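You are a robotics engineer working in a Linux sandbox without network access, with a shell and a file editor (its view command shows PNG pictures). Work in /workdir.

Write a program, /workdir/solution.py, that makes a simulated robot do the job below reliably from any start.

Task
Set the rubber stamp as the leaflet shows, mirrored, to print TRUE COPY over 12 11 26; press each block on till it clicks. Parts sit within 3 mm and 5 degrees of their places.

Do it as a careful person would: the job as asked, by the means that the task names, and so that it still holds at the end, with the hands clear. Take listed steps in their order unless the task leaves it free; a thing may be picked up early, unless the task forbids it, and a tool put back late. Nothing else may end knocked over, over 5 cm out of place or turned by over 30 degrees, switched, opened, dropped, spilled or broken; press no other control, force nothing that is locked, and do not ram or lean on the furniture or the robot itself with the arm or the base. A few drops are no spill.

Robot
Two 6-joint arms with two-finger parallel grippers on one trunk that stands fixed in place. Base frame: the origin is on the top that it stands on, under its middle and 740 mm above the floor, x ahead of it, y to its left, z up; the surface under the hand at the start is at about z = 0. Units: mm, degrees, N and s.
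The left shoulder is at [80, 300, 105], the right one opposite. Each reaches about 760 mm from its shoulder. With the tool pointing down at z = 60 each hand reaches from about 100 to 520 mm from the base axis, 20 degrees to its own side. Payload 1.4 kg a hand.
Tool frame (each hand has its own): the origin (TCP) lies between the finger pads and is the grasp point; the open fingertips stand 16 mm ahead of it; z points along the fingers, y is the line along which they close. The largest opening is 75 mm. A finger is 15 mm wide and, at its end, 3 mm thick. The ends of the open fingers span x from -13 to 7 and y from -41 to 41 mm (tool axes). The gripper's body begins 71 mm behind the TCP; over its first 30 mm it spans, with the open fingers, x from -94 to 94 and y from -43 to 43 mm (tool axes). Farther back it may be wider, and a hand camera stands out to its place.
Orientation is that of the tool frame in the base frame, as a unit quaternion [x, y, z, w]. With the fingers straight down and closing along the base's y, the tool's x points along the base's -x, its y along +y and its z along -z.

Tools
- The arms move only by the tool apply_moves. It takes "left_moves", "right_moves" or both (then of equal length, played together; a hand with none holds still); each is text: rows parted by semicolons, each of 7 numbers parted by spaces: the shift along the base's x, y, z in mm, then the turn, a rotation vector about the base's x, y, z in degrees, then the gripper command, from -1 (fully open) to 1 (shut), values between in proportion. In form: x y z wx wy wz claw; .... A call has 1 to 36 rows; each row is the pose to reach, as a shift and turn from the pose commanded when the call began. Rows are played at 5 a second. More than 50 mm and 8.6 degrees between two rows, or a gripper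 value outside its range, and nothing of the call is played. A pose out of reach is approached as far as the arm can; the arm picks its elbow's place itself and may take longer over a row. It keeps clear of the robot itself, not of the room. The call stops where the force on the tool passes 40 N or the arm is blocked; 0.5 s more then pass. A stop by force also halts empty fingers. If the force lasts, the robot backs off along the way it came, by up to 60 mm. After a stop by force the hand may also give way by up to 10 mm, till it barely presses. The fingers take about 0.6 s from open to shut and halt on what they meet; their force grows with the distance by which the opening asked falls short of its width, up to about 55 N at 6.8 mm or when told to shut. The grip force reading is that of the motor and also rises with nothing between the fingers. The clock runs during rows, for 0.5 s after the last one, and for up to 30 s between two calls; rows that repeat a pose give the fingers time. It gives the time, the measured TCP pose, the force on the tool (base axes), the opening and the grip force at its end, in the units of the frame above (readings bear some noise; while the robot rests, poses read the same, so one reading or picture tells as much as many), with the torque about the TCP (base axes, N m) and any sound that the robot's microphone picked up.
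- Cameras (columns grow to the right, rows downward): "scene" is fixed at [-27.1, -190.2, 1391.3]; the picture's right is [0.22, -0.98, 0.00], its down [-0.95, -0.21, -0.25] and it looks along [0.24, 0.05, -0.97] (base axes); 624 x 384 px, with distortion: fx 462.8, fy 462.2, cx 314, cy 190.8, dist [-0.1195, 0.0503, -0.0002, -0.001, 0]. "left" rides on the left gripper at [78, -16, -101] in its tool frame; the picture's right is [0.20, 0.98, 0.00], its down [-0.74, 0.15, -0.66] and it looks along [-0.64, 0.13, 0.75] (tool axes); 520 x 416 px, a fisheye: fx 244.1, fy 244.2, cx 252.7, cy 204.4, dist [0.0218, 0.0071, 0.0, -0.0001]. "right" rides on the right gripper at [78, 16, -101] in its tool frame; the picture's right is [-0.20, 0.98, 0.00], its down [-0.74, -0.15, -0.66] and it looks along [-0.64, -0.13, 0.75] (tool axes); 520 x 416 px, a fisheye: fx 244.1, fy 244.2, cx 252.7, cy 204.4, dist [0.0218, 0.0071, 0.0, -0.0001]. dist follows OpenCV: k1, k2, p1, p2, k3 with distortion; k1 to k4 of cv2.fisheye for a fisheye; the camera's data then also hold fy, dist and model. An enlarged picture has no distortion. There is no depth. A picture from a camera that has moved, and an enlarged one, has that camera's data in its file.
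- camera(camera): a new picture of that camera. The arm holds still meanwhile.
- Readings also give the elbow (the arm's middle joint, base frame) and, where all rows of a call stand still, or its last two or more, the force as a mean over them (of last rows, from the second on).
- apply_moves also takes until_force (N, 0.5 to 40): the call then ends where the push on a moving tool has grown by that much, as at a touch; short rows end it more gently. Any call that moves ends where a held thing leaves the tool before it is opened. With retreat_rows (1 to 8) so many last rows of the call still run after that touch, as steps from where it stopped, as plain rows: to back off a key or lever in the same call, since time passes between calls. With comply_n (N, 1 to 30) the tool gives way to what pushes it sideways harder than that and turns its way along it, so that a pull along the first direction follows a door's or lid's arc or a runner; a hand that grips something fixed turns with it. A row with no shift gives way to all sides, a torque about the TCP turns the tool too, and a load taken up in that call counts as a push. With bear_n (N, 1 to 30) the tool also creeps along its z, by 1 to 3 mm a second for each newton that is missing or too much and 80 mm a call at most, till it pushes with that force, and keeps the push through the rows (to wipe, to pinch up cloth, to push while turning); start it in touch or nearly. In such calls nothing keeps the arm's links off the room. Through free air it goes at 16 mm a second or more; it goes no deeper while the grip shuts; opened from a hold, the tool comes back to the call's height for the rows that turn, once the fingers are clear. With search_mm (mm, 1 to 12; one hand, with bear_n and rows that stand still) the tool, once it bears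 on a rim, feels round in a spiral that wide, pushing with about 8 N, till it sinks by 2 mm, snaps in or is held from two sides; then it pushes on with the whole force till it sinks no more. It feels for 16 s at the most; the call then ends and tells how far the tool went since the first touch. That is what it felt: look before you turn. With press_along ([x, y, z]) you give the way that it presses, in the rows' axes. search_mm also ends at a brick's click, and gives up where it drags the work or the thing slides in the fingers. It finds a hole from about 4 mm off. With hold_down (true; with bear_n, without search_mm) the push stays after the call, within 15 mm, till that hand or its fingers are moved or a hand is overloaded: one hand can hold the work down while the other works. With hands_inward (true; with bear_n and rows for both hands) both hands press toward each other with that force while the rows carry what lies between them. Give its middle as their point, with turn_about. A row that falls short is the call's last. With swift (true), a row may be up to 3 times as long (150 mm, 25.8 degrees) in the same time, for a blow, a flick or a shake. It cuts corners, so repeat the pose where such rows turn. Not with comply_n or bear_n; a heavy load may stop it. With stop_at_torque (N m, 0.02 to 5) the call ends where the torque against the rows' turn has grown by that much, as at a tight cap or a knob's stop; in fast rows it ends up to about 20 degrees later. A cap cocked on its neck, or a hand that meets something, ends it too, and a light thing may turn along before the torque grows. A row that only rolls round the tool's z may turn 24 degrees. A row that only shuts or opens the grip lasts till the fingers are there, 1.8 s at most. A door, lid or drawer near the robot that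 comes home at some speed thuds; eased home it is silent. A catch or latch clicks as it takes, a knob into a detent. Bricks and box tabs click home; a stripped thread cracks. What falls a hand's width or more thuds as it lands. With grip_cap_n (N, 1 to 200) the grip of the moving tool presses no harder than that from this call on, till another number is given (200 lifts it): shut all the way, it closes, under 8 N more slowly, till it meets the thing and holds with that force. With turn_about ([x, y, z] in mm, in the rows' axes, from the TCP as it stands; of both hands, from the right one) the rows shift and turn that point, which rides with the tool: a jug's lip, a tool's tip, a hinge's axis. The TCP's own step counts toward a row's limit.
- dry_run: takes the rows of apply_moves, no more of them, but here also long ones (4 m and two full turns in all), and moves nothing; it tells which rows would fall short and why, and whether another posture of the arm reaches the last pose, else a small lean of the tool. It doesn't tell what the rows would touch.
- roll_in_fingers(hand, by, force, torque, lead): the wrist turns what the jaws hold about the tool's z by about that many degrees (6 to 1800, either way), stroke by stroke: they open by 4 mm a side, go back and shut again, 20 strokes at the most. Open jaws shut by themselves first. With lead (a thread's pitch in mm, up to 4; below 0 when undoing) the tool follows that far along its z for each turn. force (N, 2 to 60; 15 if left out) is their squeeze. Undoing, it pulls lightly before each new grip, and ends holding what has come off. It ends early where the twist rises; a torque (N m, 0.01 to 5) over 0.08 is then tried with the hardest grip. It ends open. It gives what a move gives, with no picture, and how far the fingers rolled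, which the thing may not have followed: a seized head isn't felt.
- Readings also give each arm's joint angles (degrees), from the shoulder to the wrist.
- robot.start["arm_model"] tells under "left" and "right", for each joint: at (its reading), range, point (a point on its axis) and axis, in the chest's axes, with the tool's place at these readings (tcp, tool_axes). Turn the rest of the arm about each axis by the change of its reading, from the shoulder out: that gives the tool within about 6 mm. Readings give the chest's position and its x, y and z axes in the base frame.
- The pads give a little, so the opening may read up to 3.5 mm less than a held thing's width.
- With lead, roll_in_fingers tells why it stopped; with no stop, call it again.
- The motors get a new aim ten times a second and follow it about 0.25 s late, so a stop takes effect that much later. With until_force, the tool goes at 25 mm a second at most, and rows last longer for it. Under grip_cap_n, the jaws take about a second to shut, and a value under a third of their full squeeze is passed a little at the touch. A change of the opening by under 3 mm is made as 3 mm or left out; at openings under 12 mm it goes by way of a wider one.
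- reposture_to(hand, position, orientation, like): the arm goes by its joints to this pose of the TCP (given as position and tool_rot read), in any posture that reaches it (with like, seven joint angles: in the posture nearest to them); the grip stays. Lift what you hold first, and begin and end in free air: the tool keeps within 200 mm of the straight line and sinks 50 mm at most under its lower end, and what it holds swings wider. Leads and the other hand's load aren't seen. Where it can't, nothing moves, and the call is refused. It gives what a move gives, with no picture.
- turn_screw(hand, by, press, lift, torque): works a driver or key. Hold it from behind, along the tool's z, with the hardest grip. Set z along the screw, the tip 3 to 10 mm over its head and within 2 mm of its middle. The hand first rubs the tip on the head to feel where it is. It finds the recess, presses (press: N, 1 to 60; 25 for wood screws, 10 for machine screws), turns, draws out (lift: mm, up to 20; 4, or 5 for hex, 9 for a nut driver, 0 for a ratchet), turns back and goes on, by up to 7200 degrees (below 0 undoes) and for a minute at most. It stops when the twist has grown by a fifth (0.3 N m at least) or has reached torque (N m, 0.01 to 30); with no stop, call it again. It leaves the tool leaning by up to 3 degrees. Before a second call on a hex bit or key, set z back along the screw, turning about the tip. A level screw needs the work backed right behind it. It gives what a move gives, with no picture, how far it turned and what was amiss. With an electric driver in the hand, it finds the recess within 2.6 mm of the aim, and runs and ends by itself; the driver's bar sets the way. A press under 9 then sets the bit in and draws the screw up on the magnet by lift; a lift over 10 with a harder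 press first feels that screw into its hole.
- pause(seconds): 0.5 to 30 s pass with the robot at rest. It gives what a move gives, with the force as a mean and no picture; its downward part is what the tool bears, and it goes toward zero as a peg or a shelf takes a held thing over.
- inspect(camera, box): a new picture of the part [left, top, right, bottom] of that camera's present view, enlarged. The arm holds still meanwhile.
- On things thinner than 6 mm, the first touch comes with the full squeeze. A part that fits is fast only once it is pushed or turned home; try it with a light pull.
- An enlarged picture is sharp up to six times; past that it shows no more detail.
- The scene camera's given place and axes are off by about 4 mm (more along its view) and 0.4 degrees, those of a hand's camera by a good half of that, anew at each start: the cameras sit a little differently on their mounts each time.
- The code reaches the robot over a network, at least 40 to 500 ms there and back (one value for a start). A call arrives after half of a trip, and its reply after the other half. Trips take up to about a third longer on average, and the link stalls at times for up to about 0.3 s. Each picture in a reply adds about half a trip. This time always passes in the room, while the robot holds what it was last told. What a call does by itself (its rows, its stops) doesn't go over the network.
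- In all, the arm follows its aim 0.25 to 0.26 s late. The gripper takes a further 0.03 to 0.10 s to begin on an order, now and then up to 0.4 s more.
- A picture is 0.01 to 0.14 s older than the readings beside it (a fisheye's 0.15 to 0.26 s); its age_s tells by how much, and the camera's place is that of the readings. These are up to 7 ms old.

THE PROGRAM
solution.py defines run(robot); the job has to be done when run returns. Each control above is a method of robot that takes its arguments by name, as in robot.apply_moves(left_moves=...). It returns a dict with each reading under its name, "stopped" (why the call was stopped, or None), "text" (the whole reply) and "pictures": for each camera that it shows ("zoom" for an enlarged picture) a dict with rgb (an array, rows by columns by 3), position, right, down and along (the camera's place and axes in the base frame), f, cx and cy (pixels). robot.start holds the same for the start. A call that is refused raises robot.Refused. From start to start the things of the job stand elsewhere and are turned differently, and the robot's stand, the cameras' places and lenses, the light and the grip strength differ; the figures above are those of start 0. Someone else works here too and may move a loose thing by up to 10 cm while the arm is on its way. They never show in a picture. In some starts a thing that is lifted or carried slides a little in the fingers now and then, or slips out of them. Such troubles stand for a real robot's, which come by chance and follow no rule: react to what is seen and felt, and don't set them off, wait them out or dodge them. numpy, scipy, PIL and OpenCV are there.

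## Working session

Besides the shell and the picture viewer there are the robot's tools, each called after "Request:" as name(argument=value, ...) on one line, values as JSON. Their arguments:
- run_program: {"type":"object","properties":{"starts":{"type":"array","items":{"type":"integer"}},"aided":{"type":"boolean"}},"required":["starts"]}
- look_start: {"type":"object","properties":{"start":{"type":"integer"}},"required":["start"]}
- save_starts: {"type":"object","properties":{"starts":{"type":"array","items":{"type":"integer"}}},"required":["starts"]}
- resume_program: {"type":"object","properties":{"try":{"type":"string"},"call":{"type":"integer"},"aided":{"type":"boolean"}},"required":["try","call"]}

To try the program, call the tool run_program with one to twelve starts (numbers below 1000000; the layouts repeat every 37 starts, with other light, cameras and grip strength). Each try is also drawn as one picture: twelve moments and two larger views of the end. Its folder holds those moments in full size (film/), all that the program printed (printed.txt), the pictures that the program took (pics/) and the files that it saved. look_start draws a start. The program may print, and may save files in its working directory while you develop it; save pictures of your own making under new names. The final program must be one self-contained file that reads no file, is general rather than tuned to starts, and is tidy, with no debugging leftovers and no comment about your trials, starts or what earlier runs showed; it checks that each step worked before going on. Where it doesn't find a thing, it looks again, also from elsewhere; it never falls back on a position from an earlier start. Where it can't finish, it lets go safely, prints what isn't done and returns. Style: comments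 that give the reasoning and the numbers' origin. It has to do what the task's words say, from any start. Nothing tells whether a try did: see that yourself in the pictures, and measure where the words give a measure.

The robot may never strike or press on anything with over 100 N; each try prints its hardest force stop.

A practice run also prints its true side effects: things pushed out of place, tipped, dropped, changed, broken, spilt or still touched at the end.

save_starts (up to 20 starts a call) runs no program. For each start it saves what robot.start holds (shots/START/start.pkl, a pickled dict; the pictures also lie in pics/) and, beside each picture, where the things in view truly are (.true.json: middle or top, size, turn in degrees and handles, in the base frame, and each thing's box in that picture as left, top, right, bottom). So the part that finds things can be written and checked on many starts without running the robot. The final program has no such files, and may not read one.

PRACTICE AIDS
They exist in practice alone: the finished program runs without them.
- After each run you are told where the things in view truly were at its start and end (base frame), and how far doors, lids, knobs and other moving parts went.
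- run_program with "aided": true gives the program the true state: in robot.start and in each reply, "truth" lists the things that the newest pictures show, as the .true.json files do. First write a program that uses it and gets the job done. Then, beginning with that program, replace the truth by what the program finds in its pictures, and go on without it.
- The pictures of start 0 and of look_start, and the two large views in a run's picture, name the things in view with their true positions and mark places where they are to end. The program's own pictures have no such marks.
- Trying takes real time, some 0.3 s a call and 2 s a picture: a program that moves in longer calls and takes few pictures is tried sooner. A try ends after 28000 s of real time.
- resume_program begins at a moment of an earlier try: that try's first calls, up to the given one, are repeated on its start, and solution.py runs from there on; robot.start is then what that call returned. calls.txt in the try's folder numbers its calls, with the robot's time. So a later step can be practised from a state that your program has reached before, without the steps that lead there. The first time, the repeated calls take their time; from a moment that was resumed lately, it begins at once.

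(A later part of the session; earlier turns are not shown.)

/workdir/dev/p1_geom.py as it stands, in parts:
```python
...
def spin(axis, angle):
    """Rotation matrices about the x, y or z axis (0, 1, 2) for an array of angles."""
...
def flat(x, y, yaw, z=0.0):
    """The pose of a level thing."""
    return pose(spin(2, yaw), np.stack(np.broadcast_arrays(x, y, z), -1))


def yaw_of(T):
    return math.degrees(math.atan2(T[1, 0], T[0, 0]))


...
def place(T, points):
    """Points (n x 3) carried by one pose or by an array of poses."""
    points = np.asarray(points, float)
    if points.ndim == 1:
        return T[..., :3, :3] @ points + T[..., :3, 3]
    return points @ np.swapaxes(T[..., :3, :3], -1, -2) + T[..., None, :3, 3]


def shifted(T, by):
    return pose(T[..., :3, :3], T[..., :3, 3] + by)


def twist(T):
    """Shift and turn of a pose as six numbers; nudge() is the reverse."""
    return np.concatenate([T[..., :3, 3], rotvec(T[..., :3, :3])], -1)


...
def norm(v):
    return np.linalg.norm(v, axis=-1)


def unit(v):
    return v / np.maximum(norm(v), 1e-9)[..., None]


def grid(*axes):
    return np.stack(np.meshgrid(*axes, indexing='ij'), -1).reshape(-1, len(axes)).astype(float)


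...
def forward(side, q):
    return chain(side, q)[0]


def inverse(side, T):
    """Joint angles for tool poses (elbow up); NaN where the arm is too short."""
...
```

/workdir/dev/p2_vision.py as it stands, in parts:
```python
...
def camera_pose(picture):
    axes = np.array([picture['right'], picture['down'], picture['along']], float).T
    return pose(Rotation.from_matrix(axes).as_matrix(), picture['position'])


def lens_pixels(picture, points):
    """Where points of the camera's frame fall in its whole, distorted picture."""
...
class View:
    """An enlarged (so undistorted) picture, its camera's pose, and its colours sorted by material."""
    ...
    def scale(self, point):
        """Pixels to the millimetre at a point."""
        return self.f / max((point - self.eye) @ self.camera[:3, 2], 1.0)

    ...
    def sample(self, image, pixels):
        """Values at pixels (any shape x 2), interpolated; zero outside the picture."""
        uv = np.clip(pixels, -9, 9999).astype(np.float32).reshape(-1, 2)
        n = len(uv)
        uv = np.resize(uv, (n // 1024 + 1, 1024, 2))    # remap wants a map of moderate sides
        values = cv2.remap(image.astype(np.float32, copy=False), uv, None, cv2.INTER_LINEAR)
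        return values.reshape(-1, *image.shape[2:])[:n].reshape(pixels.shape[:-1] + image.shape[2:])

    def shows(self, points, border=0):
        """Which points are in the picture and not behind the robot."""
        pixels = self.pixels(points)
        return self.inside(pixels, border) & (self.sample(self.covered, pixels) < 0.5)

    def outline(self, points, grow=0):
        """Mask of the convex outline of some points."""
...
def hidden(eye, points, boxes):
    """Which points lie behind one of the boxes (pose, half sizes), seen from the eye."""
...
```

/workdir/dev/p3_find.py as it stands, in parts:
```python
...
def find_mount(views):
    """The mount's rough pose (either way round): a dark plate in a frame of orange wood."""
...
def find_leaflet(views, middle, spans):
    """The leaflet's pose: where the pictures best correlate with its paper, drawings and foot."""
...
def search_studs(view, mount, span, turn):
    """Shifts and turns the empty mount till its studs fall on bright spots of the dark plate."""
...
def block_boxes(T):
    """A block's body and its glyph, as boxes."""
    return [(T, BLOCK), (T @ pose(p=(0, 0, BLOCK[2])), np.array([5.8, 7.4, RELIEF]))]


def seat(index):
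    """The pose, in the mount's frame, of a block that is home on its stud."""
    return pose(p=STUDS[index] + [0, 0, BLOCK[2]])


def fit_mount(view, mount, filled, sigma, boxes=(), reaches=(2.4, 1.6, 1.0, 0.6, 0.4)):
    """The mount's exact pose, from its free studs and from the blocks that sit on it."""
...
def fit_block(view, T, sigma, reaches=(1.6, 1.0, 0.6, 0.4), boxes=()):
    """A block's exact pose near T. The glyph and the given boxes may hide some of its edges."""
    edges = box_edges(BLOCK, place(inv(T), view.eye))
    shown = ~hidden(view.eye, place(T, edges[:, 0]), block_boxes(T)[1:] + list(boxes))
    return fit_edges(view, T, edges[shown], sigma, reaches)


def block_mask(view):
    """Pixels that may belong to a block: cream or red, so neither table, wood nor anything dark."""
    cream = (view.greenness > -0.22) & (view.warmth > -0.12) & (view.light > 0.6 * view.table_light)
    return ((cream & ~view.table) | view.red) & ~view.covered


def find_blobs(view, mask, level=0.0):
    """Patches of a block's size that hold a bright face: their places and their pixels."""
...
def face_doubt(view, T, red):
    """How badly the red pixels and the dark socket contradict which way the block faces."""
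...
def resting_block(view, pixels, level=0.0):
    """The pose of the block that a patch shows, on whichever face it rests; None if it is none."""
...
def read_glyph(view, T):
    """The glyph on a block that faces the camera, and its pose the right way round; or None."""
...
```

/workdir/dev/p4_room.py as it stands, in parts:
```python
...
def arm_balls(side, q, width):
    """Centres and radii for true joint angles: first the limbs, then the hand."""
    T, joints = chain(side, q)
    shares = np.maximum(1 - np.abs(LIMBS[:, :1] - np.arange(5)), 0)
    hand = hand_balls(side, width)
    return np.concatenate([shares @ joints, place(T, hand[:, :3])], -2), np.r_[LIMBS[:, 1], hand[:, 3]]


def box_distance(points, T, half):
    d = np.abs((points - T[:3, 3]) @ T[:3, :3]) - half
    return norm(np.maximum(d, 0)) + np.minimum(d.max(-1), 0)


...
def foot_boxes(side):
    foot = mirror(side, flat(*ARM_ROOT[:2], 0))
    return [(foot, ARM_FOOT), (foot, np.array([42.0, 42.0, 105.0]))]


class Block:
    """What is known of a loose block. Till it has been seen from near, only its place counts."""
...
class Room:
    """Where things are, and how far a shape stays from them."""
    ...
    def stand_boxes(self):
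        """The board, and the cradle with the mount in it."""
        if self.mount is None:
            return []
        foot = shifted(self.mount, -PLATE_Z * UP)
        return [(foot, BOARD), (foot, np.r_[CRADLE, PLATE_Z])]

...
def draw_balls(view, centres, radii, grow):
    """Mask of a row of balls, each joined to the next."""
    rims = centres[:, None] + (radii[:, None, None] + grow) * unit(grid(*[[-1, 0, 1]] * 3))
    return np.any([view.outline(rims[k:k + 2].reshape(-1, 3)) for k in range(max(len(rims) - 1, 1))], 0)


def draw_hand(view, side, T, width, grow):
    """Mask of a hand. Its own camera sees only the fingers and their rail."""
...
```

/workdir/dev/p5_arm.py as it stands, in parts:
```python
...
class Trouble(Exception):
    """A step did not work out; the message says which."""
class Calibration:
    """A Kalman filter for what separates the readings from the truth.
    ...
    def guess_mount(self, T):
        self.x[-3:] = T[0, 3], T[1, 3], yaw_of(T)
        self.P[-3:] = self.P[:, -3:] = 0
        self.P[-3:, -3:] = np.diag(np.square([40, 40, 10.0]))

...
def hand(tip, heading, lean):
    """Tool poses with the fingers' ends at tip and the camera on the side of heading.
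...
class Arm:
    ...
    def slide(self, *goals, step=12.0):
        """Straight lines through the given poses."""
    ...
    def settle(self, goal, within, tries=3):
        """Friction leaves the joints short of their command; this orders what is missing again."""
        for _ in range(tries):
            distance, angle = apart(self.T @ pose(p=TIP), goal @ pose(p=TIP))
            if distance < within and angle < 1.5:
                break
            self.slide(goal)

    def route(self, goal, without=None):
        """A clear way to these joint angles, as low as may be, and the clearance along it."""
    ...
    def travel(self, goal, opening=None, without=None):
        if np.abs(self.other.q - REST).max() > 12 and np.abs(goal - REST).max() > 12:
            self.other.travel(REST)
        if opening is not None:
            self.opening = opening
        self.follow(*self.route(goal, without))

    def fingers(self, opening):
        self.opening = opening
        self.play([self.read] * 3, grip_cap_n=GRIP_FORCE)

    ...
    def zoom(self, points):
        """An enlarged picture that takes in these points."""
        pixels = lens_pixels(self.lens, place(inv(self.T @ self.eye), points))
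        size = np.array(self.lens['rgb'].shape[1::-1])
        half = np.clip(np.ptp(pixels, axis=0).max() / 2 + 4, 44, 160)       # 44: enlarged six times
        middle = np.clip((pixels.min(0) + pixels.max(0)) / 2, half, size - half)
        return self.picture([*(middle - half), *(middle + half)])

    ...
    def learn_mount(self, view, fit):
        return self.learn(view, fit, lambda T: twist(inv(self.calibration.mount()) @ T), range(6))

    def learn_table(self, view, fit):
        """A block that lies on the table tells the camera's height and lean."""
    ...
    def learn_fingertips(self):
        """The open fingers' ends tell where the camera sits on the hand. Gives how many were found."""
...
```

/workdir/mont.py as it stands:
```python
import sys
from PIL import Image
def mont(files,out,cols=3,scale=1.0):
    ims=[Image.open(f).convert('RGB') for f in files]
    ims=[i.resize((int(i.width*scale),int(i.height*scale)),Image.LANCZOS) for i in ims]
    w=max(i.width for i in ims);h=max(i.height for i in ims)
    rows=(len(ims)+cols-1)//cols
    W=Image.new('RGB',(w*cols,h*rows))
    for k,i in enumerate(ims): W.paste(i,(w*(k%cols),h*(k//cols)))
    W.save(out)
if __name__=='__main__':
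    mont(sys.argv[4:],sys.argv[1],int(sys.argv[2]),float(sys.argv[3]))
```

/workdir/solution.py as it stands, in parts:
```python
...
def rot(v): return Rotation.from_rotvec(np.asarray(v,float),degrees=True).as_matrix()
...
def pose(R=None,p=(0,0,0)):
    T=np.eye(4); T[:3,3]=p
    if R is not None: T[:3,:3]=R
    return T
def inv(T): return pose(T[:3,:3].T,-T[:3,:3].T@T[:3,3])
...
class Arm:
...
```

```bash
cd /workdir/dev; cat > p6_plan.py <<'EOF'
# ------------------------------------------------------------------------------------------------
# Choosing grips, places to put a block down, and places to look from
# ------------------------------------------------------------------------------------------------

HOVER = 32.0        # height over a grip from which it is looked at; a held block clears the others there
SLACK = 16.0        # the fingers open this much wider than the block
HEADINGS = np.arange(0.0, 360, 15)
# Near the table the camera allows a lean of 49 degrees and the fingers' rail one of -36.
TIP_LEANS = (43, 38, 33, -32, -28, -23)
# A block stands up by itself from any tilt below atan(7.5 / 9) = 40 degrees.
LET_GO_TILTS = (16, 22, 28)


class Grip:
    """A way to hold a block: the arm, the tool's pose in the block's frame, and the block's width."""

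    def __init__(self, arm, T, heading=0.0, lean=0.0):
        self.arm, self.T, self.heading, self.lean = arm, T, heading, lean
        self.width = 2 * np.abs(T[:3, 1]) @ (BLOCK + RELIEF / 2 * UP)

    def joint_room(self, blocks, lift=HOVER):
        tools = blocks @ self.T
        return np.minimum(*(self.arm.joint_room(inverse(self.arm.side, shifted(tools, h * UP))) for h in (0, lift)))

    def clearance(self, blocks, without, heights=(0, HOVER / 2, HOVER)):
        tools = np.reshape(blocks @ self.T, (-1, 4, 4))
        q = np.concatenate([inverse(self.arm.side, shifted(tools, h * UP)) for h in heights])
        return self.arm.clearance(np.nan_to_num(q), self.width + SLACK, without).reshape(len(heights), -1).min(0)


def table_grips(arms, T, leans):
    """Grips on a resting block across either pair of its upright faces, with the fingers' ends 4 mm up."""
    up = np.abs(T[2, :3]).argmax()
    across = T[:3, (up + 1) % 3]
    grips = []
    for arm, quarter, lean in itertools.product(arms, range(4), leans):
        heading = math.degrees(math.atan2(across[1], across[0])) + 90 * quarter
        sine = math.sin(math.radians(lean))
        tip = T[:3, 3] + spin(2, heading) @ [-3 * sine, 0, 4 + 6 * abs(sine) - BLOCK[up]]
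        grips.append(Grip(arm, inv(T) @ hand(tip, heading, lean), heading, lean))
    return grips


def tipping_grips(arms, T, leans=TIP_LEANS):
    """The face that the hand leans toward ends on top: the glyph's, unless the block stands on that."""
    return [g for g in table_grips(arms, T, leans) if T[2, 2] < -0.7 or g.T[2, 2] < -0.2]


def has_neighbour(index):
    """Whether the block that is set just before this one stands next to it (on its +x side)."""
    return norm(STUDS[index] - STUDS[index - 1]) < 20


def setting_grips(arms, mount, index):
    """Grips on an upright block, across the row, with which an arm can set it in this place."""
    depth = 7.0                                 # of the fingers' ends below the body's top
    grips = []
    for lean, arm, heading in itertools.product((0, 10, -10, 20, -20, 30), arms, (0, 180)):
        # The wedge's edges open by 10 degrees (camera side) and 37; 1.5 mm must stay to the neighbour.
        toward, edge = np.radians((lean, 10) if heading == 0 else (-lean, 37))
        reach = 6 * math.cos(toward) + (depth + 6 * math.sin(toward)) * math.tan(edge + toward)
        aside = max(reach - 7, 0) if has_neighbour(index) else 0
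        grip = Grip(arm, hand(np.array([-aside, 0, BLOCK[2] - depth]), heading, lean), heading, lean)
        goal = mount @ seat(index)
        if aside < 5 and grip.joint_room(goal, 40) > 4 and grip.clearance(goal, None, (25, 40))[0] > 0:
            grips.append(grip)
    return grips


def usable(grips, block):
    """Those of the grips that can be taken on the block where it is."""
    return [g for g in grips if g.joint_room(block.T) > 4 and g.clearance(block.T, block)[0] > 0]


def on_table(R):
    """The pose, over the origin, of a block that is turned so and just touches the table."""
    return pose(R, (0, 0, np.abs(R[2]) @ BLOCK + RELIEF * max(-R[2, 2], 0)))


def plan_carry(arms, block, spots, final_grips):
    """A grip and a pose to let the block go in, which bring it nearer to one of the final grips.

    Costs count in carries. Gives the grip, the pose to let go in and the pose it will come to rest in.
    """
    R = block.T[:3, :3]
    choices = []        # grip, turn of the lean while carrying, turn till the block rests, cost
    if not block.upright:
        for grip in usable(tipping_grips(arms, block.T), block):
            if not any(g.arm is grip.arm and g.heading == grip.heading and g.lean * grip.lean > 0 for g, *_ in choices):
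                sense = np.sign(grip.lean)
                tight = 0.03 * max(5 - grip.clearance(block.T, block)[0], 0)
                choices += [(grip, sense * (tilt - 90), sense * -90, tight + (tilt / 45) ** 4) for tilt in LET_GO_TILTS]
    for attempt in range(2):
        plan = best_put(arms, block, R, spots, final_grips, choices)
        if plan or attempt:
            return plan
        # It cannot be stood up from here, or stands already: carry it level to where more can be done.
        choices = []
        for grip in usable(table_grips(arms, block.T, (0, 12, -12, 24, -24, 36)), block):
            if not any(g.arm is grip.arm and g.heading == grip.heading for g, *_ in choices):
                tight = 0.03 * max(5 - grip.clearance(block.T, block)[0], 0)
                choices.append((grip, 0, 0, tight + 0.1 * abs(grip.T[2, 1])))


def best_put(arms, block, R, spots, final_grips, choices):
    room = arms[0].room
    free = room.distance(np.c_[spots, np.full(len(spots), 10.0)] + [0, 0, 40], block)
    others = np.array([b.at[:2] for b in room.blocks if b is not block] + [(1e4, 0)])
    gaps = np.minimum(norm(spots[:, None] - others).min(1), 12 + np.min(
        [box_distance(np.c_[spots, 0 * free], *box) for box in room.stand_boxes()], 0))
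    spot_costs = norm(spots - block.at[:2]) / 2500 + 0.01 * np.maximum(60 - gaps, 0)
    keep = (gaps > 34) & (free > 20)
    turns = grid(np.nonzero(keep)[0], HEADINGS)
    places = flat(*spots[turns[:, 0].astype(int)].T, turns[:, 1])
    candidates = []
    for grip, turn, whole, cost in choices:
        axis = spin(2, grip.heading)[:, 1]
        let_go, rest = (on_table(rot(axis * angle) @ R) for angle in (turn, whole))
        joints = grip.joint_room(places @ let_go)
        chosen = np.nonzero(joints > 6)[0]
        if not -33 <= grip.lean + turn <= 44 or not len(chosen):
            continue
        upright = rest[2, 2] > 0.9
        sequels = final_grips if upright else tipping_grips(arms, rest, (38, -28))
        rests = places[chosen] @ rest
        # The block lands some degrees off, so the next grip needs room in its joints too.
        ahead = np.array([g.joint_room(rests) - abs(g.lean) / 5 * upright for g in sequels])
        nearest = np.min([norm(rests[:, :2, 3] - ARM_ROOT[:2] * [1, SIDES[g.arm.side]]) for g in sequels], 0)
        costs = (cost + spot_costs[turns[chosen, 0].astype(int)] + 0.01 * np.maximum(15 - joints[chosen], 0)
                 + (not upright) + np.where(ahead.max(0) > 7, 0.02 * np.maximum(20 - ahead.max(0), 0), 1 + nearest / 500))
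        order = np.argsort(costs)[:600]
        for part in np.array_split(order, len(order) // 40 + 1):
            puts = places[chosen[part]] @ let_go
            clear = grip.clearance(puts, block, (0, HOVER))
            follow = np.zeros(len(part))
            for k in np.unique(ahead[:, part].argmax(0)):
                these = (ahead[:, part].argmax(0) == k) & (ahead[k, part] > 7)
                if these.any():
                    follow[these] = sequels[k].clearance(rests[part[these]], block, (0, HOVER)) < 2
            total = costs[part] + follow + 0.03 * np.maximum(6 - clear, 0) + 9 * (clear < 2)
            k = total.argmin()
            candidates.append((total[k], grip, puts[k], rests[part[k]]))
            if min(c[0] for c in candidates) <= costs[part[-1]]:
                break
    best = min(candidates, key=lambda c: c[0], default=(9,))
    if best[0] < 9: note('   put', round(best[0], 2), best[1].arm.side, 'lean', best[1].lean, 'to', best[2][:3, 3], 'up', best[2][2, :3]) #dev
    return best[1:] if best[0] < 9 else None


def viewpoints(arm, point, distances, margin):
    """Joint angles from which the camera has a free and steep view of a point, with their costs."""
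    heading, lean, distance = grid(HEADINGS, (0, -12, 12, -24, 24), distances).T
    tools = hand(point, heading, lean)
    tools = shifted(tools, -distance[:, None] * tools[:, :3, 2])
    q = inverse(arm.side, tools)
    eyes = place(tools, arm.eye[:3, 3])
    steep = unit(eyes - point)[:, 2]
    keep = np.nonzero((arm.joint_room(q) > 5) & (steep > 0.7))[0]
    if not len(keep):
        return q[keep], steep[keep]
    sight = point + unit(eyes[keep] - point)[:, None] * np.linspace(24, 150, 10)[:, None]
    open_view = np.min([box_distance(sight, *box) for box in arm.room.stand_boxes()], (0, 2))
    clear = arm.clearance(q[keep], WIDE_OPEN) > margin
    costs = distance[keep] / 100 + np.abs(steep[keep] - 0.92) * 4 + 0.2 * np.maximum(14 - open_view, 0)
    return q[keep][clear], costs[clear]
EOF
cat > p7_job.py <<'EOF'
# ------------------------------------------------------------------------------------------------
# The job
# ------------------------------------------------------------------------------------------------

CELLS = grid(np.arange(-125, 726, 25), np.arange(-675, 676, 25), [0])   # the table within reach
CELLS = CELLS[np.abs(norm(np.abs(CELLS[:, :2] - [ARM_ROOT[0], 0]) + [0, ARM_ROOT[1]]) - 350) < 290]
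WIDE = (100, 0, 410, 310)       # the part of a hand camera's picture that the gripper leaves free


class Job:
    def __init__(self, robot):
        self.robot = robot
        self.room, self.calibration = Room(), Calibration()
        self.arms = [Arm(robot, side, self.calibration, self.room) for side in SIDES]
        self.arms[0].other, self.arms[1].other = self.arms[::-1]
        self.unseen = np.ones(len(CELLS))           # falls each time a cell has been in view
        self.bare = np.zeros(len(CELLS), bool)      # the cell has shown the table's colour
        self.interest = np.ones(len(CELLS))

    # Getting to know the room

    def scene(self):
        rows, columns = self.robot.start['pictures']['scene']['rgb'].shape[:2]
        picture = self.robot.inspect(camera='scene', box=[0, 0, columns, rows])['pictures']['zoom']
        view = View(picture, camera_pose(picture))
        view.covered = draw_balls(view, MAST[:-3, :3], MAST[:-3, 3], 3)
        for arm in self.arms:
            centres, radii = arm_balls(arm.side, arm.q, arm.width)
            view.covered |= draw_balls(view, centres[:len(LIMBS)], radii[:len(LIMBS)], 8)
            view.covered |= draw_hand(view, arm.side, arm.T, arm.width, 12)
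        return view

    def find_stand(self):
        """Finds mount and leaflet roughly. The arms hide much, so it looks before and after they draw back."""
        views = [self.scene()]
        for arm in self.arms:
            arm.learn_fingertips()
            arm.follow(*arm.route(REST))
        views.append(self.scene())
        for group in (views, *([arm] for arm in self.arms)):
            if group is not views:
                group = [group[0].picture((52, 0, 468, 416))]
            mount, score = find_mount(group)
            note('mount', mount[:3, 3], yaw_of(mount), score) #dev
            # The leaflet stands some 300 mm behind one of the mount's long sides and faces it.
            sides = [mount, mount @ pose(spin(2, 180))]
            found = [find_leaflet(group, (*place(T, [0, 310, 0])[:2], yaw_of(T)), (132, 132, 32)) for T in sides]
            k = int(found[1][1] > found[0][1])
            note('leaflet', found[k][0][:3, 3], yaw_of(found[k][0]), found[k][1]) #dev
            if score > 0.1 and found[k][1] > 0.35:
                self.room.mount, self.room.leaflet = sides[k], found[k][0]
                self.calibration.guess_mount(sides[k])
                return
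        raise Trouble('the mount and its leaflet were not found')

    def calibrate(self, arm):
        """Looks at the studs from postures that differ as much as may be in the wrist."""
        used, good = [], 0
        while good < 4 and len(used) < 8:
            q, costs = viewpoints(arm, self.room.mount[:3, 3], (90, 140, 200, 270), 35 if good < 2 else 20)
            if not len(q):
                break
            spread = norm((q[:, None] - np.array(used or [REST])) * [1, 1, 1, 1.5, 1.5, 0.5]).min(1)
            used.append(q[np.argmin(costs - (np.minimum(spread, 70) / 25 if used else 0))])
            arm.travel(used[-1], WIDE_OPEN)
            doubt = 8 if good > 1 else 20 if good else 44
            view = arm.zoom(place(self.room.mount, CORNERS * [*PLATE + doubt, 0]))
            mount = search_studs(view, self.room.mount, doubt, doubt / 4 + 1)
            for _ in range(2):
                fit = fit_mount(view, mount, self.room.filled, (20, 20, 20, 6, 6, 6))
                mount = fit.T
            note('calib', arm.side, used[-1], round(fit.support, 2), round(fit.error, 2)) #dev
            if fit.support > 0.7:
                if (inv(self.room.mount) @ mount)[0, 0] < 0:
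                    self.calibration.guess_mount(flat(*mount[:2, 3], yaw_of(mount)))
                good += arm.learn_mount(view, fit)[1]
        note('calibrated', arm.side, self.calibration.x[Calibration.FIRST[arm.side]:][:16], self.calibration.x[-3:]) #dev
        return good

    def obstacles(self):
        leaflet = [(self.room.leaflet @ SHEET @ pose(p=(0, 148, 0)), np.array([215, 152, 5.0])),
                   (self.room.leaflet, np.array([215, 100, 8.0]))]
        return self.room.stand_boxes() + foot_boxes('left') + foot_boxes('right') + leaflet

    def sweep(self, view):
        """Brings the list of loose blocks up to date with a view; gives the patch of each that it shows."""
        room = self.room
        known = view.outline(place(room.leaflet, LEAFLET), 4 * view.scale(room.leaflet[:3, 3]))
        known |= view.outline(place(room.mount, grid([-79, 79], [-37, 37], [0, 20])))
        known |= draw_balls(view, MAST[:8, :3], MAST[:8, 3], 0)
        seen = view.shows(CELLS, 10) & (norm(CELLS - view.eye) < 620) & ~hidden(view.eye, CELLS + UP, self.obstacles())
        self.unseen[seen] *= 0.15
        self.bare[seen] |= view.sample(view.table, view.pixels(CELLS[seen])) > 0.5
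        patches = {}
        for point, pixels in find_blobs(view, block_mask(view) & ~known):
            ring = cv2.dilate(pixels.astype(np.uint8), np.ones((9, 9))).astype(bool) & ~pixels & ~view.covered
            border = pixels[[0, -1]].any() or pixels[:, [0, -1]].any()
            if border or view.table[ring].mean() < 0.25 or norm(CELLS - point).min() > 40 or norm(point - view.eye) > 650:
                continue
            loose = [b for b in room.blocks if b not in patches and norm(b.at - point) < 20]
            block = min(loose, key=lambda b: norm(b.at - point), default=None)
            if block is None:
                block = Block(point)
                room.blocks.append(block)
                note('   new block', point) #dev
            elif not block.known:
                block.T[:3, 3] = point
            patches[block] = pixels
        for block in [b for b in room.blocks if b not in patches]:
            probes = block.at + 5 * CORNERS
            if view.shows(probes, 4).all() and view.sample(view.table, view.pixels(probes)).mean() > 0.8:
                note('   block gone', block.at, block.glyph) #dev
                self.forget(block)
        return patches

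    def forget(self, block):
        """A block is not where it was. It will not be far, so the search starts anew from there."""
        if block in self.room.blocks:
            self.room.blocks.remove(block)
        self.unseen[:] = np.maximum(self.unseen, np.exp(-(norm(CELLS - block.at) / 250) ** 2))
        self.interest = 0.02 + np.exp(-(norm(CELLS - block.at) / 150) ** 2)

    def missing(self):
        return len(PLACES) - len(self.room.filled) - len(self.room.blocks)

    def survey(self):
        """One more wide look, from where it shows most of the table that has not been seen."""
        best = (0, None, None)
        weights = self.unseen * self.interest
        for arm in self.arms:
            q = np.array([(swing, *posture, 90, roll) for swing in range(-100, 141, 20) for roll in (-90, 0, 90)
                          for posture in ((-32, 68, 80), (-8, 75, 82), (18, 92, 82), (40, 118, 60))], float)
            q = q[arm.clearance(q, WIDE_OPEN) > 25]
            for angles, camera in zip(q, forward(arm.side, q) @ arm.eye):
                pixels = lens_pixels(arm.lens, place(inv(camera), CELLS))
                shown = np.nonzero((np.abs(pixels - [255, 110]) < [140, 100]).all(1) & (norm(CELLS - camera[:3, 3]) < 560))[0]
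                gain = weights[shown][~hidden(camera[:3, 3], CELLS[shown] + UP, self.obstacles())].sum()
                gain /= 1 + np.abs(angles - arm.q).max() / 400
                if gain > best[0]:
                    best = gain, arm, angles, shown
        gain, arm, angles, shown = best
        note('survey', arm.side, angles, round(gain, 1), 'missing', self.missing()) #dev
        self.unseen[shown] *= 0.7
        arm.travel(angles, WIDE_OPEN)
        view = arm.picture(WIDE)
        self.sweep(view)
        return view

    def get_ready(self):
        self.find_stand()
        roots = [ARM_ROOT * [1, SIDES[arm.side], 1] for arm in self.arms]
        for k in np.argsort(norm(roots - self.room.mount[:3, 3])):
            self.calibrate(self.arms[k])
        self.interest = 0.05 + np.exp(-(norm(CELLS - self.room.mount[:3, 3]) / 330) ** 2)
        self.place_leaflet()
        for _ in range(12):
            if self.missing() > 0:
                self.survey()

    def place_leaflet(self):
        """The scene camera's error leaves the leaflet 30 mm in doubt; a calibrated hand camera does better."""
        leaflet = self.room.leaflet
        for arm in sorted(self.arms, key=lambda arm: -np.abs(arm.q - REST).max()):
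            q = np.array([(swing, shoulder, 85, 60, 90, 0) for swing in range(-40, 81, 10) for shoulder in (-30, -10)], float)
            q = q[arm.clearance(q, WIDE_OPEN) > 40]
            offs = [np.abs(lens_pixels(arm.lens, place(inv(camera) @ leaflet, LEAFLET)) - [255, 130]).max()
                    for camera in forward(arm.side, q) @ arm.eye]
            if len(q):
                arm.travel(q[np.argmin(offs)], WIDE_OPEN)
                view = arm.picture(WIDE)
                found, score = find_leaflet([view], (*leaflet[:2, 3], yaw_of(leaflet)), (48, 48, 8))
                note('leaflet', found[:3, 3], yaw_of(found), score) #dev
                if score > 0.35:
                    self.room.leaflet = found
                    self.sweep(view)
                    return

    # Handling one block

    def look_at(self, block):
        """Measures how a block lies, and reads its glyph if that is up."""
        options = []
        for arm in self.arms:
            q, costs = viewpoints(arm, block.at, (55, 90, 140, 200), 10)
            reach = norm(block.at[:2] - ARM_ROOT[:2] * [1, SIDES[arm.side]])
            costs = costs + np.abs(q - arm.q).max(1, initial=0) / 120 + abs(reach - 300) / 200
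            # After a failure another side is tried.
            costs += block.failures * np.random.default_rng(block.failures).random(len(q))
            options += [(cost, arm, angles) for cost, angles in zip(costs, q)]
        if not options:
            raise Trouble('a block cannot be looked at')
        _, arm, angles = min(options, key=lambda option: option[0])
        arm.travel(angles, WIDE_OPEN)
        view = arm.zoom(block.at + CORNERS * [42, 42, 10])
        patches = self.sweep(view)
        if block not in patches:
            if block in self.room.blocks:
                raise Trouble('a block is not plain to see')
            return
        fit = resting_block(view, patches[block])
        if fit is None:
            raise Trouble('how a block lies is not plain')
        block.T, block.known = arm.learn_table(view, fit), True
        note('look', arm.side, block.at, 'up', block.T[2, :3], round(fit.support, 2), round(fit.error, 2)) #dev
        if block.upright:
            reading = read_glyph(view, block.T)
            if reading is None:
                block.known = False
                raise Trouble('a glyph cannot be read')
            block.glyph, block.T = reading

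    def find_again(self, view, T, sigma, boxes=()):
        """Fits a block that should be within some millimetres of T; None if it is not."""
        fits = []
        for shift in sorted(grid([0, -3.5, 3.5], [0, -3.5, 3.5], [0]), key=norm):
            start = shifted(T, view.camera[:3, :3] @ shift)
            fits.append(fit_block(view, fit_block(view, start, sigma, (2.5, 1.6, 1.0), boxes).T, sigma, (0.8, 0.5, 0.4), boxes))
            if fits[-1].support > 0.85:
                break
        fit = max(fits, key=lambda fit: fit.support - fit.error)
        note('   again', len(fits), round(fit.support, 2), round(fit.error, 2), twist(inv(T) @ fit.T), np.sqrt(np.diag(fit.covariance))) #dev
        return fit if fit.support > 0.6 else None

    def pick(self, block, grip):
        arm = grip.arm
        arm.travel(inverse(arm.side, shifted(block.T @ grip.T, HOVER * UP)), grip.width + SLACK)
        view = arm.zoom(block.at + 22 * CORNERS)
        others = [box for b in self.room.blocks if b is not block for box in block_boxes(b.T)]
        fit = self.find_again(view, block.T, (3, 3, 3, 3, 3, 3), others)
        if fit is None or face_doubt(view, fit.T, view.red & view.outline(place(fit.T, CORNERS * 11.5))) > 0.9:
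            block.known = False
            raise Trouble('a block is no longer as it was seen')
        block.T = arm.learn_table(view, fit)
        goal = block.T @ grip.T
        arm.slide(shifted(goal, HOVER * 0.6 * UP), goal, step=10)
        arm.settle(goal, 1.3)
        arm.fingers(0.0)
        arm.load, arm.held = block, inv(arm.T @ arm.eye) @ block.T
        self.room.blocks.remove(block)
        note('   gripped', twist(inv(goal) @ arm.T)) #dev
        if not -4.5 < arm.width - grip.width < 1.5:
            raise Trouble('the fingers did not close on the block as they should')
        arm.slide(shifted(arm.T, HOVER * UP))

    def let_go(self, arm, opening, rest):
        block, arm.load = arm.load, None
        block.T, block.known = rest, False
        self.room.blocks.append(block)
        arm.fingers(opening)
        arm.slide(shifted(arm.T, HOVER * UP))

    def carry(self, block, grip, put, rest):
        """Takes a block and lets it go in the pose put, with an edge or a face on the table."""
        arm = grip.arm
        self.pick(block, grip)
        goal = put @ arm.grip
        arm.travel(inverse(arm.side, shifted(goal, HOVER * UP)))
        arm.slide(shifted(goal, 4 * UP))
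        arm.slide(shifted(goal, -1.5 * UP), step=4)
        self.let_go(arm, grip.width + SLACK, rest)

    def spots(self, block):
        """Places on the table with bare table all round them."""
        bare = CELLS[self.bare, :2]
        ringed = (norm(bare[:, None] - bare) < 40).sum(1) >= 8
        return np.concatenate([bare[ringed & (bare[:, 0] > 90)], [block.at[:2]]])
EOF
cat > wrap.py <<'EOF'


# ---- development only
import pickle, time, traceback
np.set_printoptions(precision=2, suppress=True, linewidth=220)
_LOG = []
def note(*a): print('[%d]' % len(_LOG), *a)
class Recorder:
    def __init__(s, robot):
        s.robot = robot; s.start = robot.start; s.Refused = robot.Refused
    def __getattr__(s, name):
        def call(**kw):
            r = getattr(s.robot, name)(**kw)
            light = dict(r)
            if r.get('pictures'):
                light['pictures'] = {k: dict(p, rgb=cv2.imencode('.png', np.ascontiguousarray(p['rgb']))[1].tobytes()) for k, p in r['pictures'].items()}
            _LOG.append((name, kw, light))
            if 'sound' in r or 'click' in r['text'] or 'thud' in r['text']: note('   SOUND', r.get('sound'), [l for l in r['text'].split('\n') if 'click' in l or 'thud' in l])
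            return r
        return call
_run = run
def run(robot):
    t = time.time()
    try: _run(Recorder(robot))
    except Exception: print(traceback.format_exc())
    finally:
        if not hasattr(robot, 'replay'): pickle.dump((robot.start, _LOG), open('log.pkl', 'wb'))
        print('calls', len(_LOG), 'real s', round(time.time() - t), 'cpu', round(time.process_time()))
EOF
cat > build.sh <<'EOF'
#!/bin/bash
# build.sh dev [extra.py] | build.sh final
cd /workdir/dev
if [ "$1" = final ]; then
  for f in p[0-9]*.py; do cat $f; echo; echo; done | grep -v '#dev$' | sed -e :a -e '/^\n*$/{$d;N;ba' -e '}' > ../solution.py
else
  (for f in p[0-9]*.py $2; do cat $f; echo; echo; done; cat wrap.py) > ../solution.py
fi
python3 -m py_compile ../solution.py && wc -l ../solution.py
EOF
chmod +x build.sh
cat > exp.py <<'EOF'
def run(robot):
    job=Job(robot); job.get_ready()
    note('blocks',[b.at.round().tolist() for b in job.room.blocks])
    final=setting_grips(job.arms,job.room.mount,0)
    note('final',[(g.arm.side,g.heading,g.lean) for g in final])
    for b in sorted(job.room.blocks,key=lambda b:b.at[1])[2:5]:
        try:
            job.look_at(b)
            plan=plan_carry(job.arms,b,job.spots(b),final)
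            job.carry(b,*plan)
            job.look_at(b)
        except Trouble as t: note('TROUBLE',t)
EOF
./build.sh dev exp.py
```

```text
1548 ../solution.py
```

Request:
run_program(starts=[0])

```text
start 0: the program ran to its end; ended at 59 s after 29 calls; force stops 0; side effects: none; picture: runs/009_start0/film.png
truly, at the start (base frame, mm): letter t block middle [208.0, -40.0, 7.0], turned 112.0 degrees; letter r block middle [172.0, -115.0, 7.0], turned 178.0 degrees; letter u block middle [95.0, 25.0, 7.0], turned -85.0 degrees; letter e block middle [322.0, -429.0, 7.0], turned -53.0 degrees; letter c block middle [452.0, 74.0, 7.0], turned 176.0 degrees; letter o block middle [400.0, 30.0, 7.0], turned -119.0 degrees; letter p block middle [420.0, -42.0, 7.0], turned -179.0 degrees; letter y block middle [351.0, -199.0, 7.0], turned -111.0 degrees; figure one block middle [215.0, -364.0, 7.0], turned 7.0 degrees; figure two block middle [278.0, 139.0, 7.0], turned -166.0 degrees; figure one block middle [154.0, -238.0, 7.0], turned 32.0 degrees; figure one block middle [496.0, -113.0, 7.0], turned 75.0 degrees; figure two block middle [325.0, 125.0, 7.0], turned -55.0 degrees; figure six block middle [297.0, 207.0, 7.0], turned -173.0 degrees; stamp mount middle [314.0, -49.0, 51.0], turned -81.0 degrees; leaflet middle [640.0, -40.0, 133.0], turned -87.0 degrees
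truly, at the end (base frame, mm): letter t block middle [208.0, -40.0, 7.0], turned 112.0 degrees; letter r block middle [172.0, -115.0, 7.0], turned 178.0 degrees; letter u block middle [95.0, 25.0, 7.0], turned -85.0 degrees; letter e block middle [322.0, -429.0, 7.0], turned -53.0 degrees; letter c block middle [452.0, 74.0, 7.0], turned 176.0 degrees; letter o block middle [400.0, 30.0, 7.0], turned -119.0 degrees; letter p block middle [420.0, -42.0, 7.0], turned -179.0 degrees; letter y block middle [351.0, -199.0, 7.0], turned -111.0 degrees; figure one block middle [215.0, -364.0, 7.0], turned 7.0 degrees; figure two block middle [278.0, 139.0, 7.0], turned -166.0 degrees; figure one block middle [154.0, -238.0, 7.0], turned 32.0 degrees; figure one block middle [496.0, -113.0, 7.0], turned 75.0 degrees; figure two block middle [325.0, 125.0, 7.0], turned -55.0 degrees; figure six block middle [297.0, 207.0, 7.0], turned -173.0 degrees; stamp mount middle [314.0, -49.0, 51.0], turned -81.0 degrees
]    play right 8 {} off [0.29 1.41 0.23] [-2.17  1.3  -4.06] F [ 0.4 -1.8 -1. ] w 75.1 
[19]    play left 15 {} off [ 0.12 -0.32  1.01] [ 5.82 -2.04  3.82] F [ 0.1  1.2 -3.3] w 75.1 
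[20]    new block [ 229.07 -378.76    8.  ]
[20]    new block [ 159.91 -251.72    8.  ]
[20]    new block [ 340.42 -438.57    8.  ]
[20]    new block [ 173.7  -124.07    8.  ]
[20]    new block [88.8  15.71  8.  ]
[20]    new block [ 356.23 -199.36    8.  ]
[20]    new block [206.93 -46.53   8.  ]
[20]    new block [ 491.69 -105.14    8.  ]
[20]    new block [267.21 136.96   8.  ]
[20]    new block [437.46  78.34   8.  ]
[20]    new block [274.43 202.23   8.  ]
[20]    block gone [445.79  58.89   8.  ] None
[20]    block gone [ 488.16 -127.23    8.  ] None
[20] survey right [20. -8. 75. 82. 90.  0.] 51.8 missing 3
[21]    play left 15 {} off [ 0.1  -0.45 -0.69] [ 0.22 -0.3   0.08] F [-0.1 -0.6  1.7] w 75.1 
[22]    play right 6 {} off [ 0.07 -0.51  1.37] [1.29 2.23 2.76] F [-0.5  0.2 -1. ] w 75.1 
[23] survey right [ 20.  -8.  75.  82.  90. -90.] 7.9 missing 3
[24]    play right 16 {} off [ 0.34 -0.3   0.12] [ 1.43 -0.29  0.93] F [ 0.9 -0.9 -0.9] w 75.1 
[25]    new block [413.64 -55.6    8.  ]
[25]    new block [393.07  16.57   8.  ]
[25]    new block [292.04 187.38   8.  ]
[25]    block gone [274.43 202.23   8.  ] None
[25] survey right [ 60.  -8.  75.  82.  90. -90.] 53.0 missing 1
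[26]    play right 9 {} off [-0.09  0.45  0.03] [-1.09 -0.15 -3.17] F [-0.4  1.6  2.2] w 75.1 
[27]    new block [322.17 123.98   8.  ]
[27] blocks [[229.0, -379.0, 8.0], [160.0, -252.0, 8.0], [340.0, -439.0, 8.0], [167.0, -121.0, 8.0], [89.0, 22.0, 8.0], [344.0, -210.0, 8.0], [205.0, -45.0, 8.0], [489.0, -128.0, 8.0], [275.0, 136.0, 8.0], [452.0, 70.0, 8.0], [421.0, -47.0, 8.0], [399.0, 28.0, 8.0], [295.0, 205.0, 8.0], [322.0, 124.0, 8.0]]
[27] final [('right', 0, 0), ('right', 180, 0), ('right', 0, 10), ('right', 180, -10), ('right', 0, 20), ('right', 180, -20), ('right', 0, 30)]
[28]    play right 16 {} off [-0.31 -1.01 -0.94] [ 2.31 -1.7   1.07] F [-0.9  1.3  0.1] w 75.1 
[29]    learn right [ 2.4  -1.12  0.66] 6.1
[29] look right [ 141.94 -244.13    8.28] up [ 1.   -0.01 -0.02] 0.86 0.05
Traceback (most recent call last):
  File "solution.py", line 1544, in run
    try: _run(Recorder(robot))
         ~~~~^^^^^^^^^^^^^^^^^
  File "solution.py", line 1516, in run
    job.carry(b,*plan)
    ~~~~~~~~~^^^^^^^^^
TypeError: Value after * must be an iterable, not NoneType

calls 29 real s 70 cpu 7
```

```bash
cd /workdir; wc -l dev/p*.py; head -60 runs/009_start0/printed.txt | cut -c1-220; cat > dev/replay.py <<'EOF'
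"""python3 replay.py RUN [file]: runs solution.py against the recorded replies. Also importable: load(run)."""
import pickle,sys,glob,numpy as np,cv2
class Done(BaseException): pass
class Replay:
    replay=True
    class Refused(Exception): pass
    def __init__(s,run,stop=10**9):
        s.start,s.log=pickle.load(open(glob.glob(f'/workdir/runs/{run}*/log.pkl')[0],'rb')); s.k=0; s.stop=stop
    def __getattr__(s,name):
        def call(**kw):
            if s.k>=min(len(s.log),s.stop): raise Done()
            n,k,r=s.log[s.k]; s.k+=1
            if n!=name or set(k)!=set(kw): print('REPLAY DIVERGES at',s.k,n,name); raise Done()
            return unpack(r)
        return call
def unpack(r):
    r=dict(r)
    if r.get('pictures'): r['pictures']={c:dict(p,rgb=cv2.imdecode(np.frombuffer(p['rgb'],np.uint8),1)) for c,p in r['pictures'].items()}
    return r
if __name__=='__main__':
    exec(compile(open('/workdir/solution.py').read(),'solution.py','exec'))
    try: run(Replay(sys.argv[1],int(sys.argv[2]) if len(sys.argv)>2 else 10**9))
    except Done: pass
EOF
ls runs/009_start0/pics/*zoom.png; python3 mont.py /tmp/m.png 5 0.7 runs/009_start0/pics/*zoom.png
```

```text
  165 dev/p1_geom.py
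  239 dev/p2_vision.py
  233 dev/p3_find.py
  133 dev/p4_room.py
  291 dev/p5_arm.py
  165 dev/p6_plan.py
  266 dev/p7_job.py
   32 dev/pnp.py
 1524 total
[2]    learn right [-3.61 -0.92] 2.2
[2]    learn right [-0.03 -0.19] 0.1
[3]    play right 10 {} off [-0.26 -0.45 -0.32] [-0.28 -0.7   0.08] F [0.1 0.2 0.8] w 75.1 
[4]    learn left [-4.19 -0.27] 2.7
[4]    learn left [0.81 0.4 ] 0.3
[5]    play left 10 {} off [ 0.36  0.75 -0.01] [-4.68  1.1  -3.02] F [ 0.9 -0.3  1.4] w 75.1 
[6] mount [314.67 -49.33  82.  ] -80.0 0.3871687
[6] leaflet [645.29 -40.84   0.  ] -86.66666666666669 0.7576080472695335
[7]    play right 16 {} off [ 0.72 -0.07 -0.24] [ 2.49  3.4  -0.16] F [-2.7 -1.8 -1.4] w 75.1 
[8] calib right [19.81  8.25 90.76 78.86 66.09 95.27] 0.87 0.27
[8]    learn right [-12.87   2.52   8.3    1.33   3.63  -1.47] 1.7
[9]    play right 20 {} off [-0.21 -0.73  0.99] [-1.63 -1.82 -1.74] F [ 0.1 -0.8  0.1] w 75.1 
[10]    play right 20 {} off [-0.02 -0.69 -0.22] [-1.56 -0.18  4.62] F [ 0.5 -0.4  0. ] w 75.1 
[11] calib right [ 69.75   6.88  92.31  78.47 113.89 -95.74] 0.89 0.22
[11]    learn right [-2.75 -3.56 -0.65  0.25  2.62 -0.04] 6.6
[12]    play right 21 {} off [ 1.28  0.86 -0.82] [ 1.91 -0.15 -3.8 ] F [0.4 0.3 0.4] w 75.1 
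[13] calib right [45.02 12.16 76.29 79.54 90.    0.02] 0.97 0.13
[13]    learn right [ 0.96  2.1  -0.66 -0.64  0.7  -0.16] 11.7
[14]    play right 11 {} off [ 1.   -0.75  0.4 ] [-3.2  -2.07  4.24] F [2.1 1.6 1.8] w 75.1 
[15] calib right [ 33.55   9.47  81.44  81.02  67.32 -69.83] 0.9 0.11
[15]    learn right [ 0.64  0.34  1.67 -0.81  0.13  0.31] 7.8
[15] calibrated right [-0.05  0.35 -0.33  2.77  3.62 -1.09 -0.13  0.08  0.64 -0.29 -3.02 -0.33  1.14  0.4   0.15 -0.12] [308.54 -54.49 -80.4 ]
[15] calibrated left [ 0.    0.    0.    0.    0.    0.    0.    0.    0.    0.   -2.66 -0.39  3.59  0.02 -0.13 -0.08] [308.54 -54.49 -80.4 ]
[16]    play right 15 {} off [ 0.27 -0.02 -0.91] [ 2.24 -1.24 -1.79] F [ 0.8 -0.7  0.3] w 75.1 
[17] leaflet [638.62 -52.84   0.  ] -84.8888888888889 0.6602921579227878
[17]    new block [445.79  58.89   8.  ]
[17]    new block [ 488.16 -127.23    8.  ]
[17] survey left [60. -8. 75. 82. 90. 90.] 98.5 missing 12
[18]    play right 8 {} off [0.29 1.41 0.23] [-2.17  1.3  -4.06] F [ 0.4 -1.8 -1. ] w 75.1 
[19]    play left 15 {} off [ 0.12 -0.32  1.01] [ 5.82 -2.04  3.82] F [ 0.1  1.2 -3.3] w 75.1 
[20]    new block [ 229.07 -378.76    8.  ]
[20]    new block [ 159.91 -251.72    8.  ]
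[20]    new block [ 340.42 -438.57    8.  ]
[20]    new block [ 173.7  -124.07    8.  ]
[20]    new block [88.8  15.71  8.  ]
[20]    new block [ 356.23 -199.36    8.  ]
[20]    new block [206.93 -46.53   8.  ]
[20]    new block [ 491.69 -105.14    8.  ]
[20]    new block [267.21 136.96   8.  ]
[20]    new block [437.46  78.34   8.  ]
[20]    new block [274.43 202.23   8.  ]
[20]    block gone [445.79  58.89   8.  ] None
[20]    block gone [ 488.16 -127.23    8.  ] None
[20] survey right [20. -8. 75. 82. 90.  0.] 51.8 missing 3
[21]    play left 15 {} off [ 0.1  -0.45 -0.69] [ 0.22 -0.3   0.08] F [-0.1 -0.6  1.7] w 75.1 
[22]    play right 6 {} off [ 0.07 -0.51  1.37] [1.29 2.23 2.76] F [-0.5  0.2 -1. ] w 75.1 
[23] survey right [ 20.  -8.  75.  82.  90. -90.] 7.9 missing 3
[24]    play right 16 {} off [ 0.34 -0.3   0.12] [ 1.43 -0.29  0.93] F [ 0.9 -0.9 -0.9] w 75.1 
[25]    new block [413.64 -55.6    8.  ]
[25]    new block [393.07  16.57   8.  ]
[25]    new block [292.04 187.38   8.  ]
[25]    block gone [274.43 202.23   8.  ] None
[25] survey right [ 60.  -8.  75.  82.  90. -90.] 53.0 missing 1
[26]    play right 9 {} off [-0.09  0.45  0.03] [-1.09 -0.15 -3.17] F [-0.4  1.6  2.2] w 75.1 
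[27]    new block [322.17 123.98   8.  ]
[27] blocks [[229.0, -379.0, 8.0], [160.0, -252.0, 8.0], [340.0, -439.0, 8.0], [167.0, -121.0, 8.0], [89.0, 22.0, 8.0], [344.0, -210.0, 8.0], [205.0, -45.0, 8.0], [489.0, -128.0, 8.0], [275.0, 136.0, 8.0], [452.0, 70.0, 
[27] final [('right', 0, 0), ('right', 180, 0), ('right', 0, 10), ('right', 180, -10), ('right', 0, 20), ('right', 180, -20), ('right', 0, 30)]
[28]    play right 16 {} off [-0.31 -1.01 -0.94] [ 2.31 -1.7   1.07] F [-0.9  1.3  0.1] w 75.1 
[29]    learn right [ 2.4  -1.12  0.66] 6.1
[29] look right [ 141.94 -244.13    8.28] up [ 1.   -0.01 -0.02] 0.86 0.05
runs/009_start0/pics/001_zoom.png
runs/009_start0/pics/002_zoom.png
runs/009_start0/pics/004_zoom.png
runs/009_start0/pics/007_zoom.png
runs/009_start0/pics/010_zoom.png
runs/009_start0/pics/014_zoom.png
runs/009_start0/pics/017_zoom.png
runs/009_start0/pics/019_zoom.png
runs/009_start0/pics/022_zoom.png
runs/009_start0/pics/026_zoom.png
runs/009_start0/pics/030_zoom.png
runs/009_start0/pics/032_zoom.png
runs/009_start0/pics/035_zoom.png
runs/009_start0/pics/037_zoom.png
```

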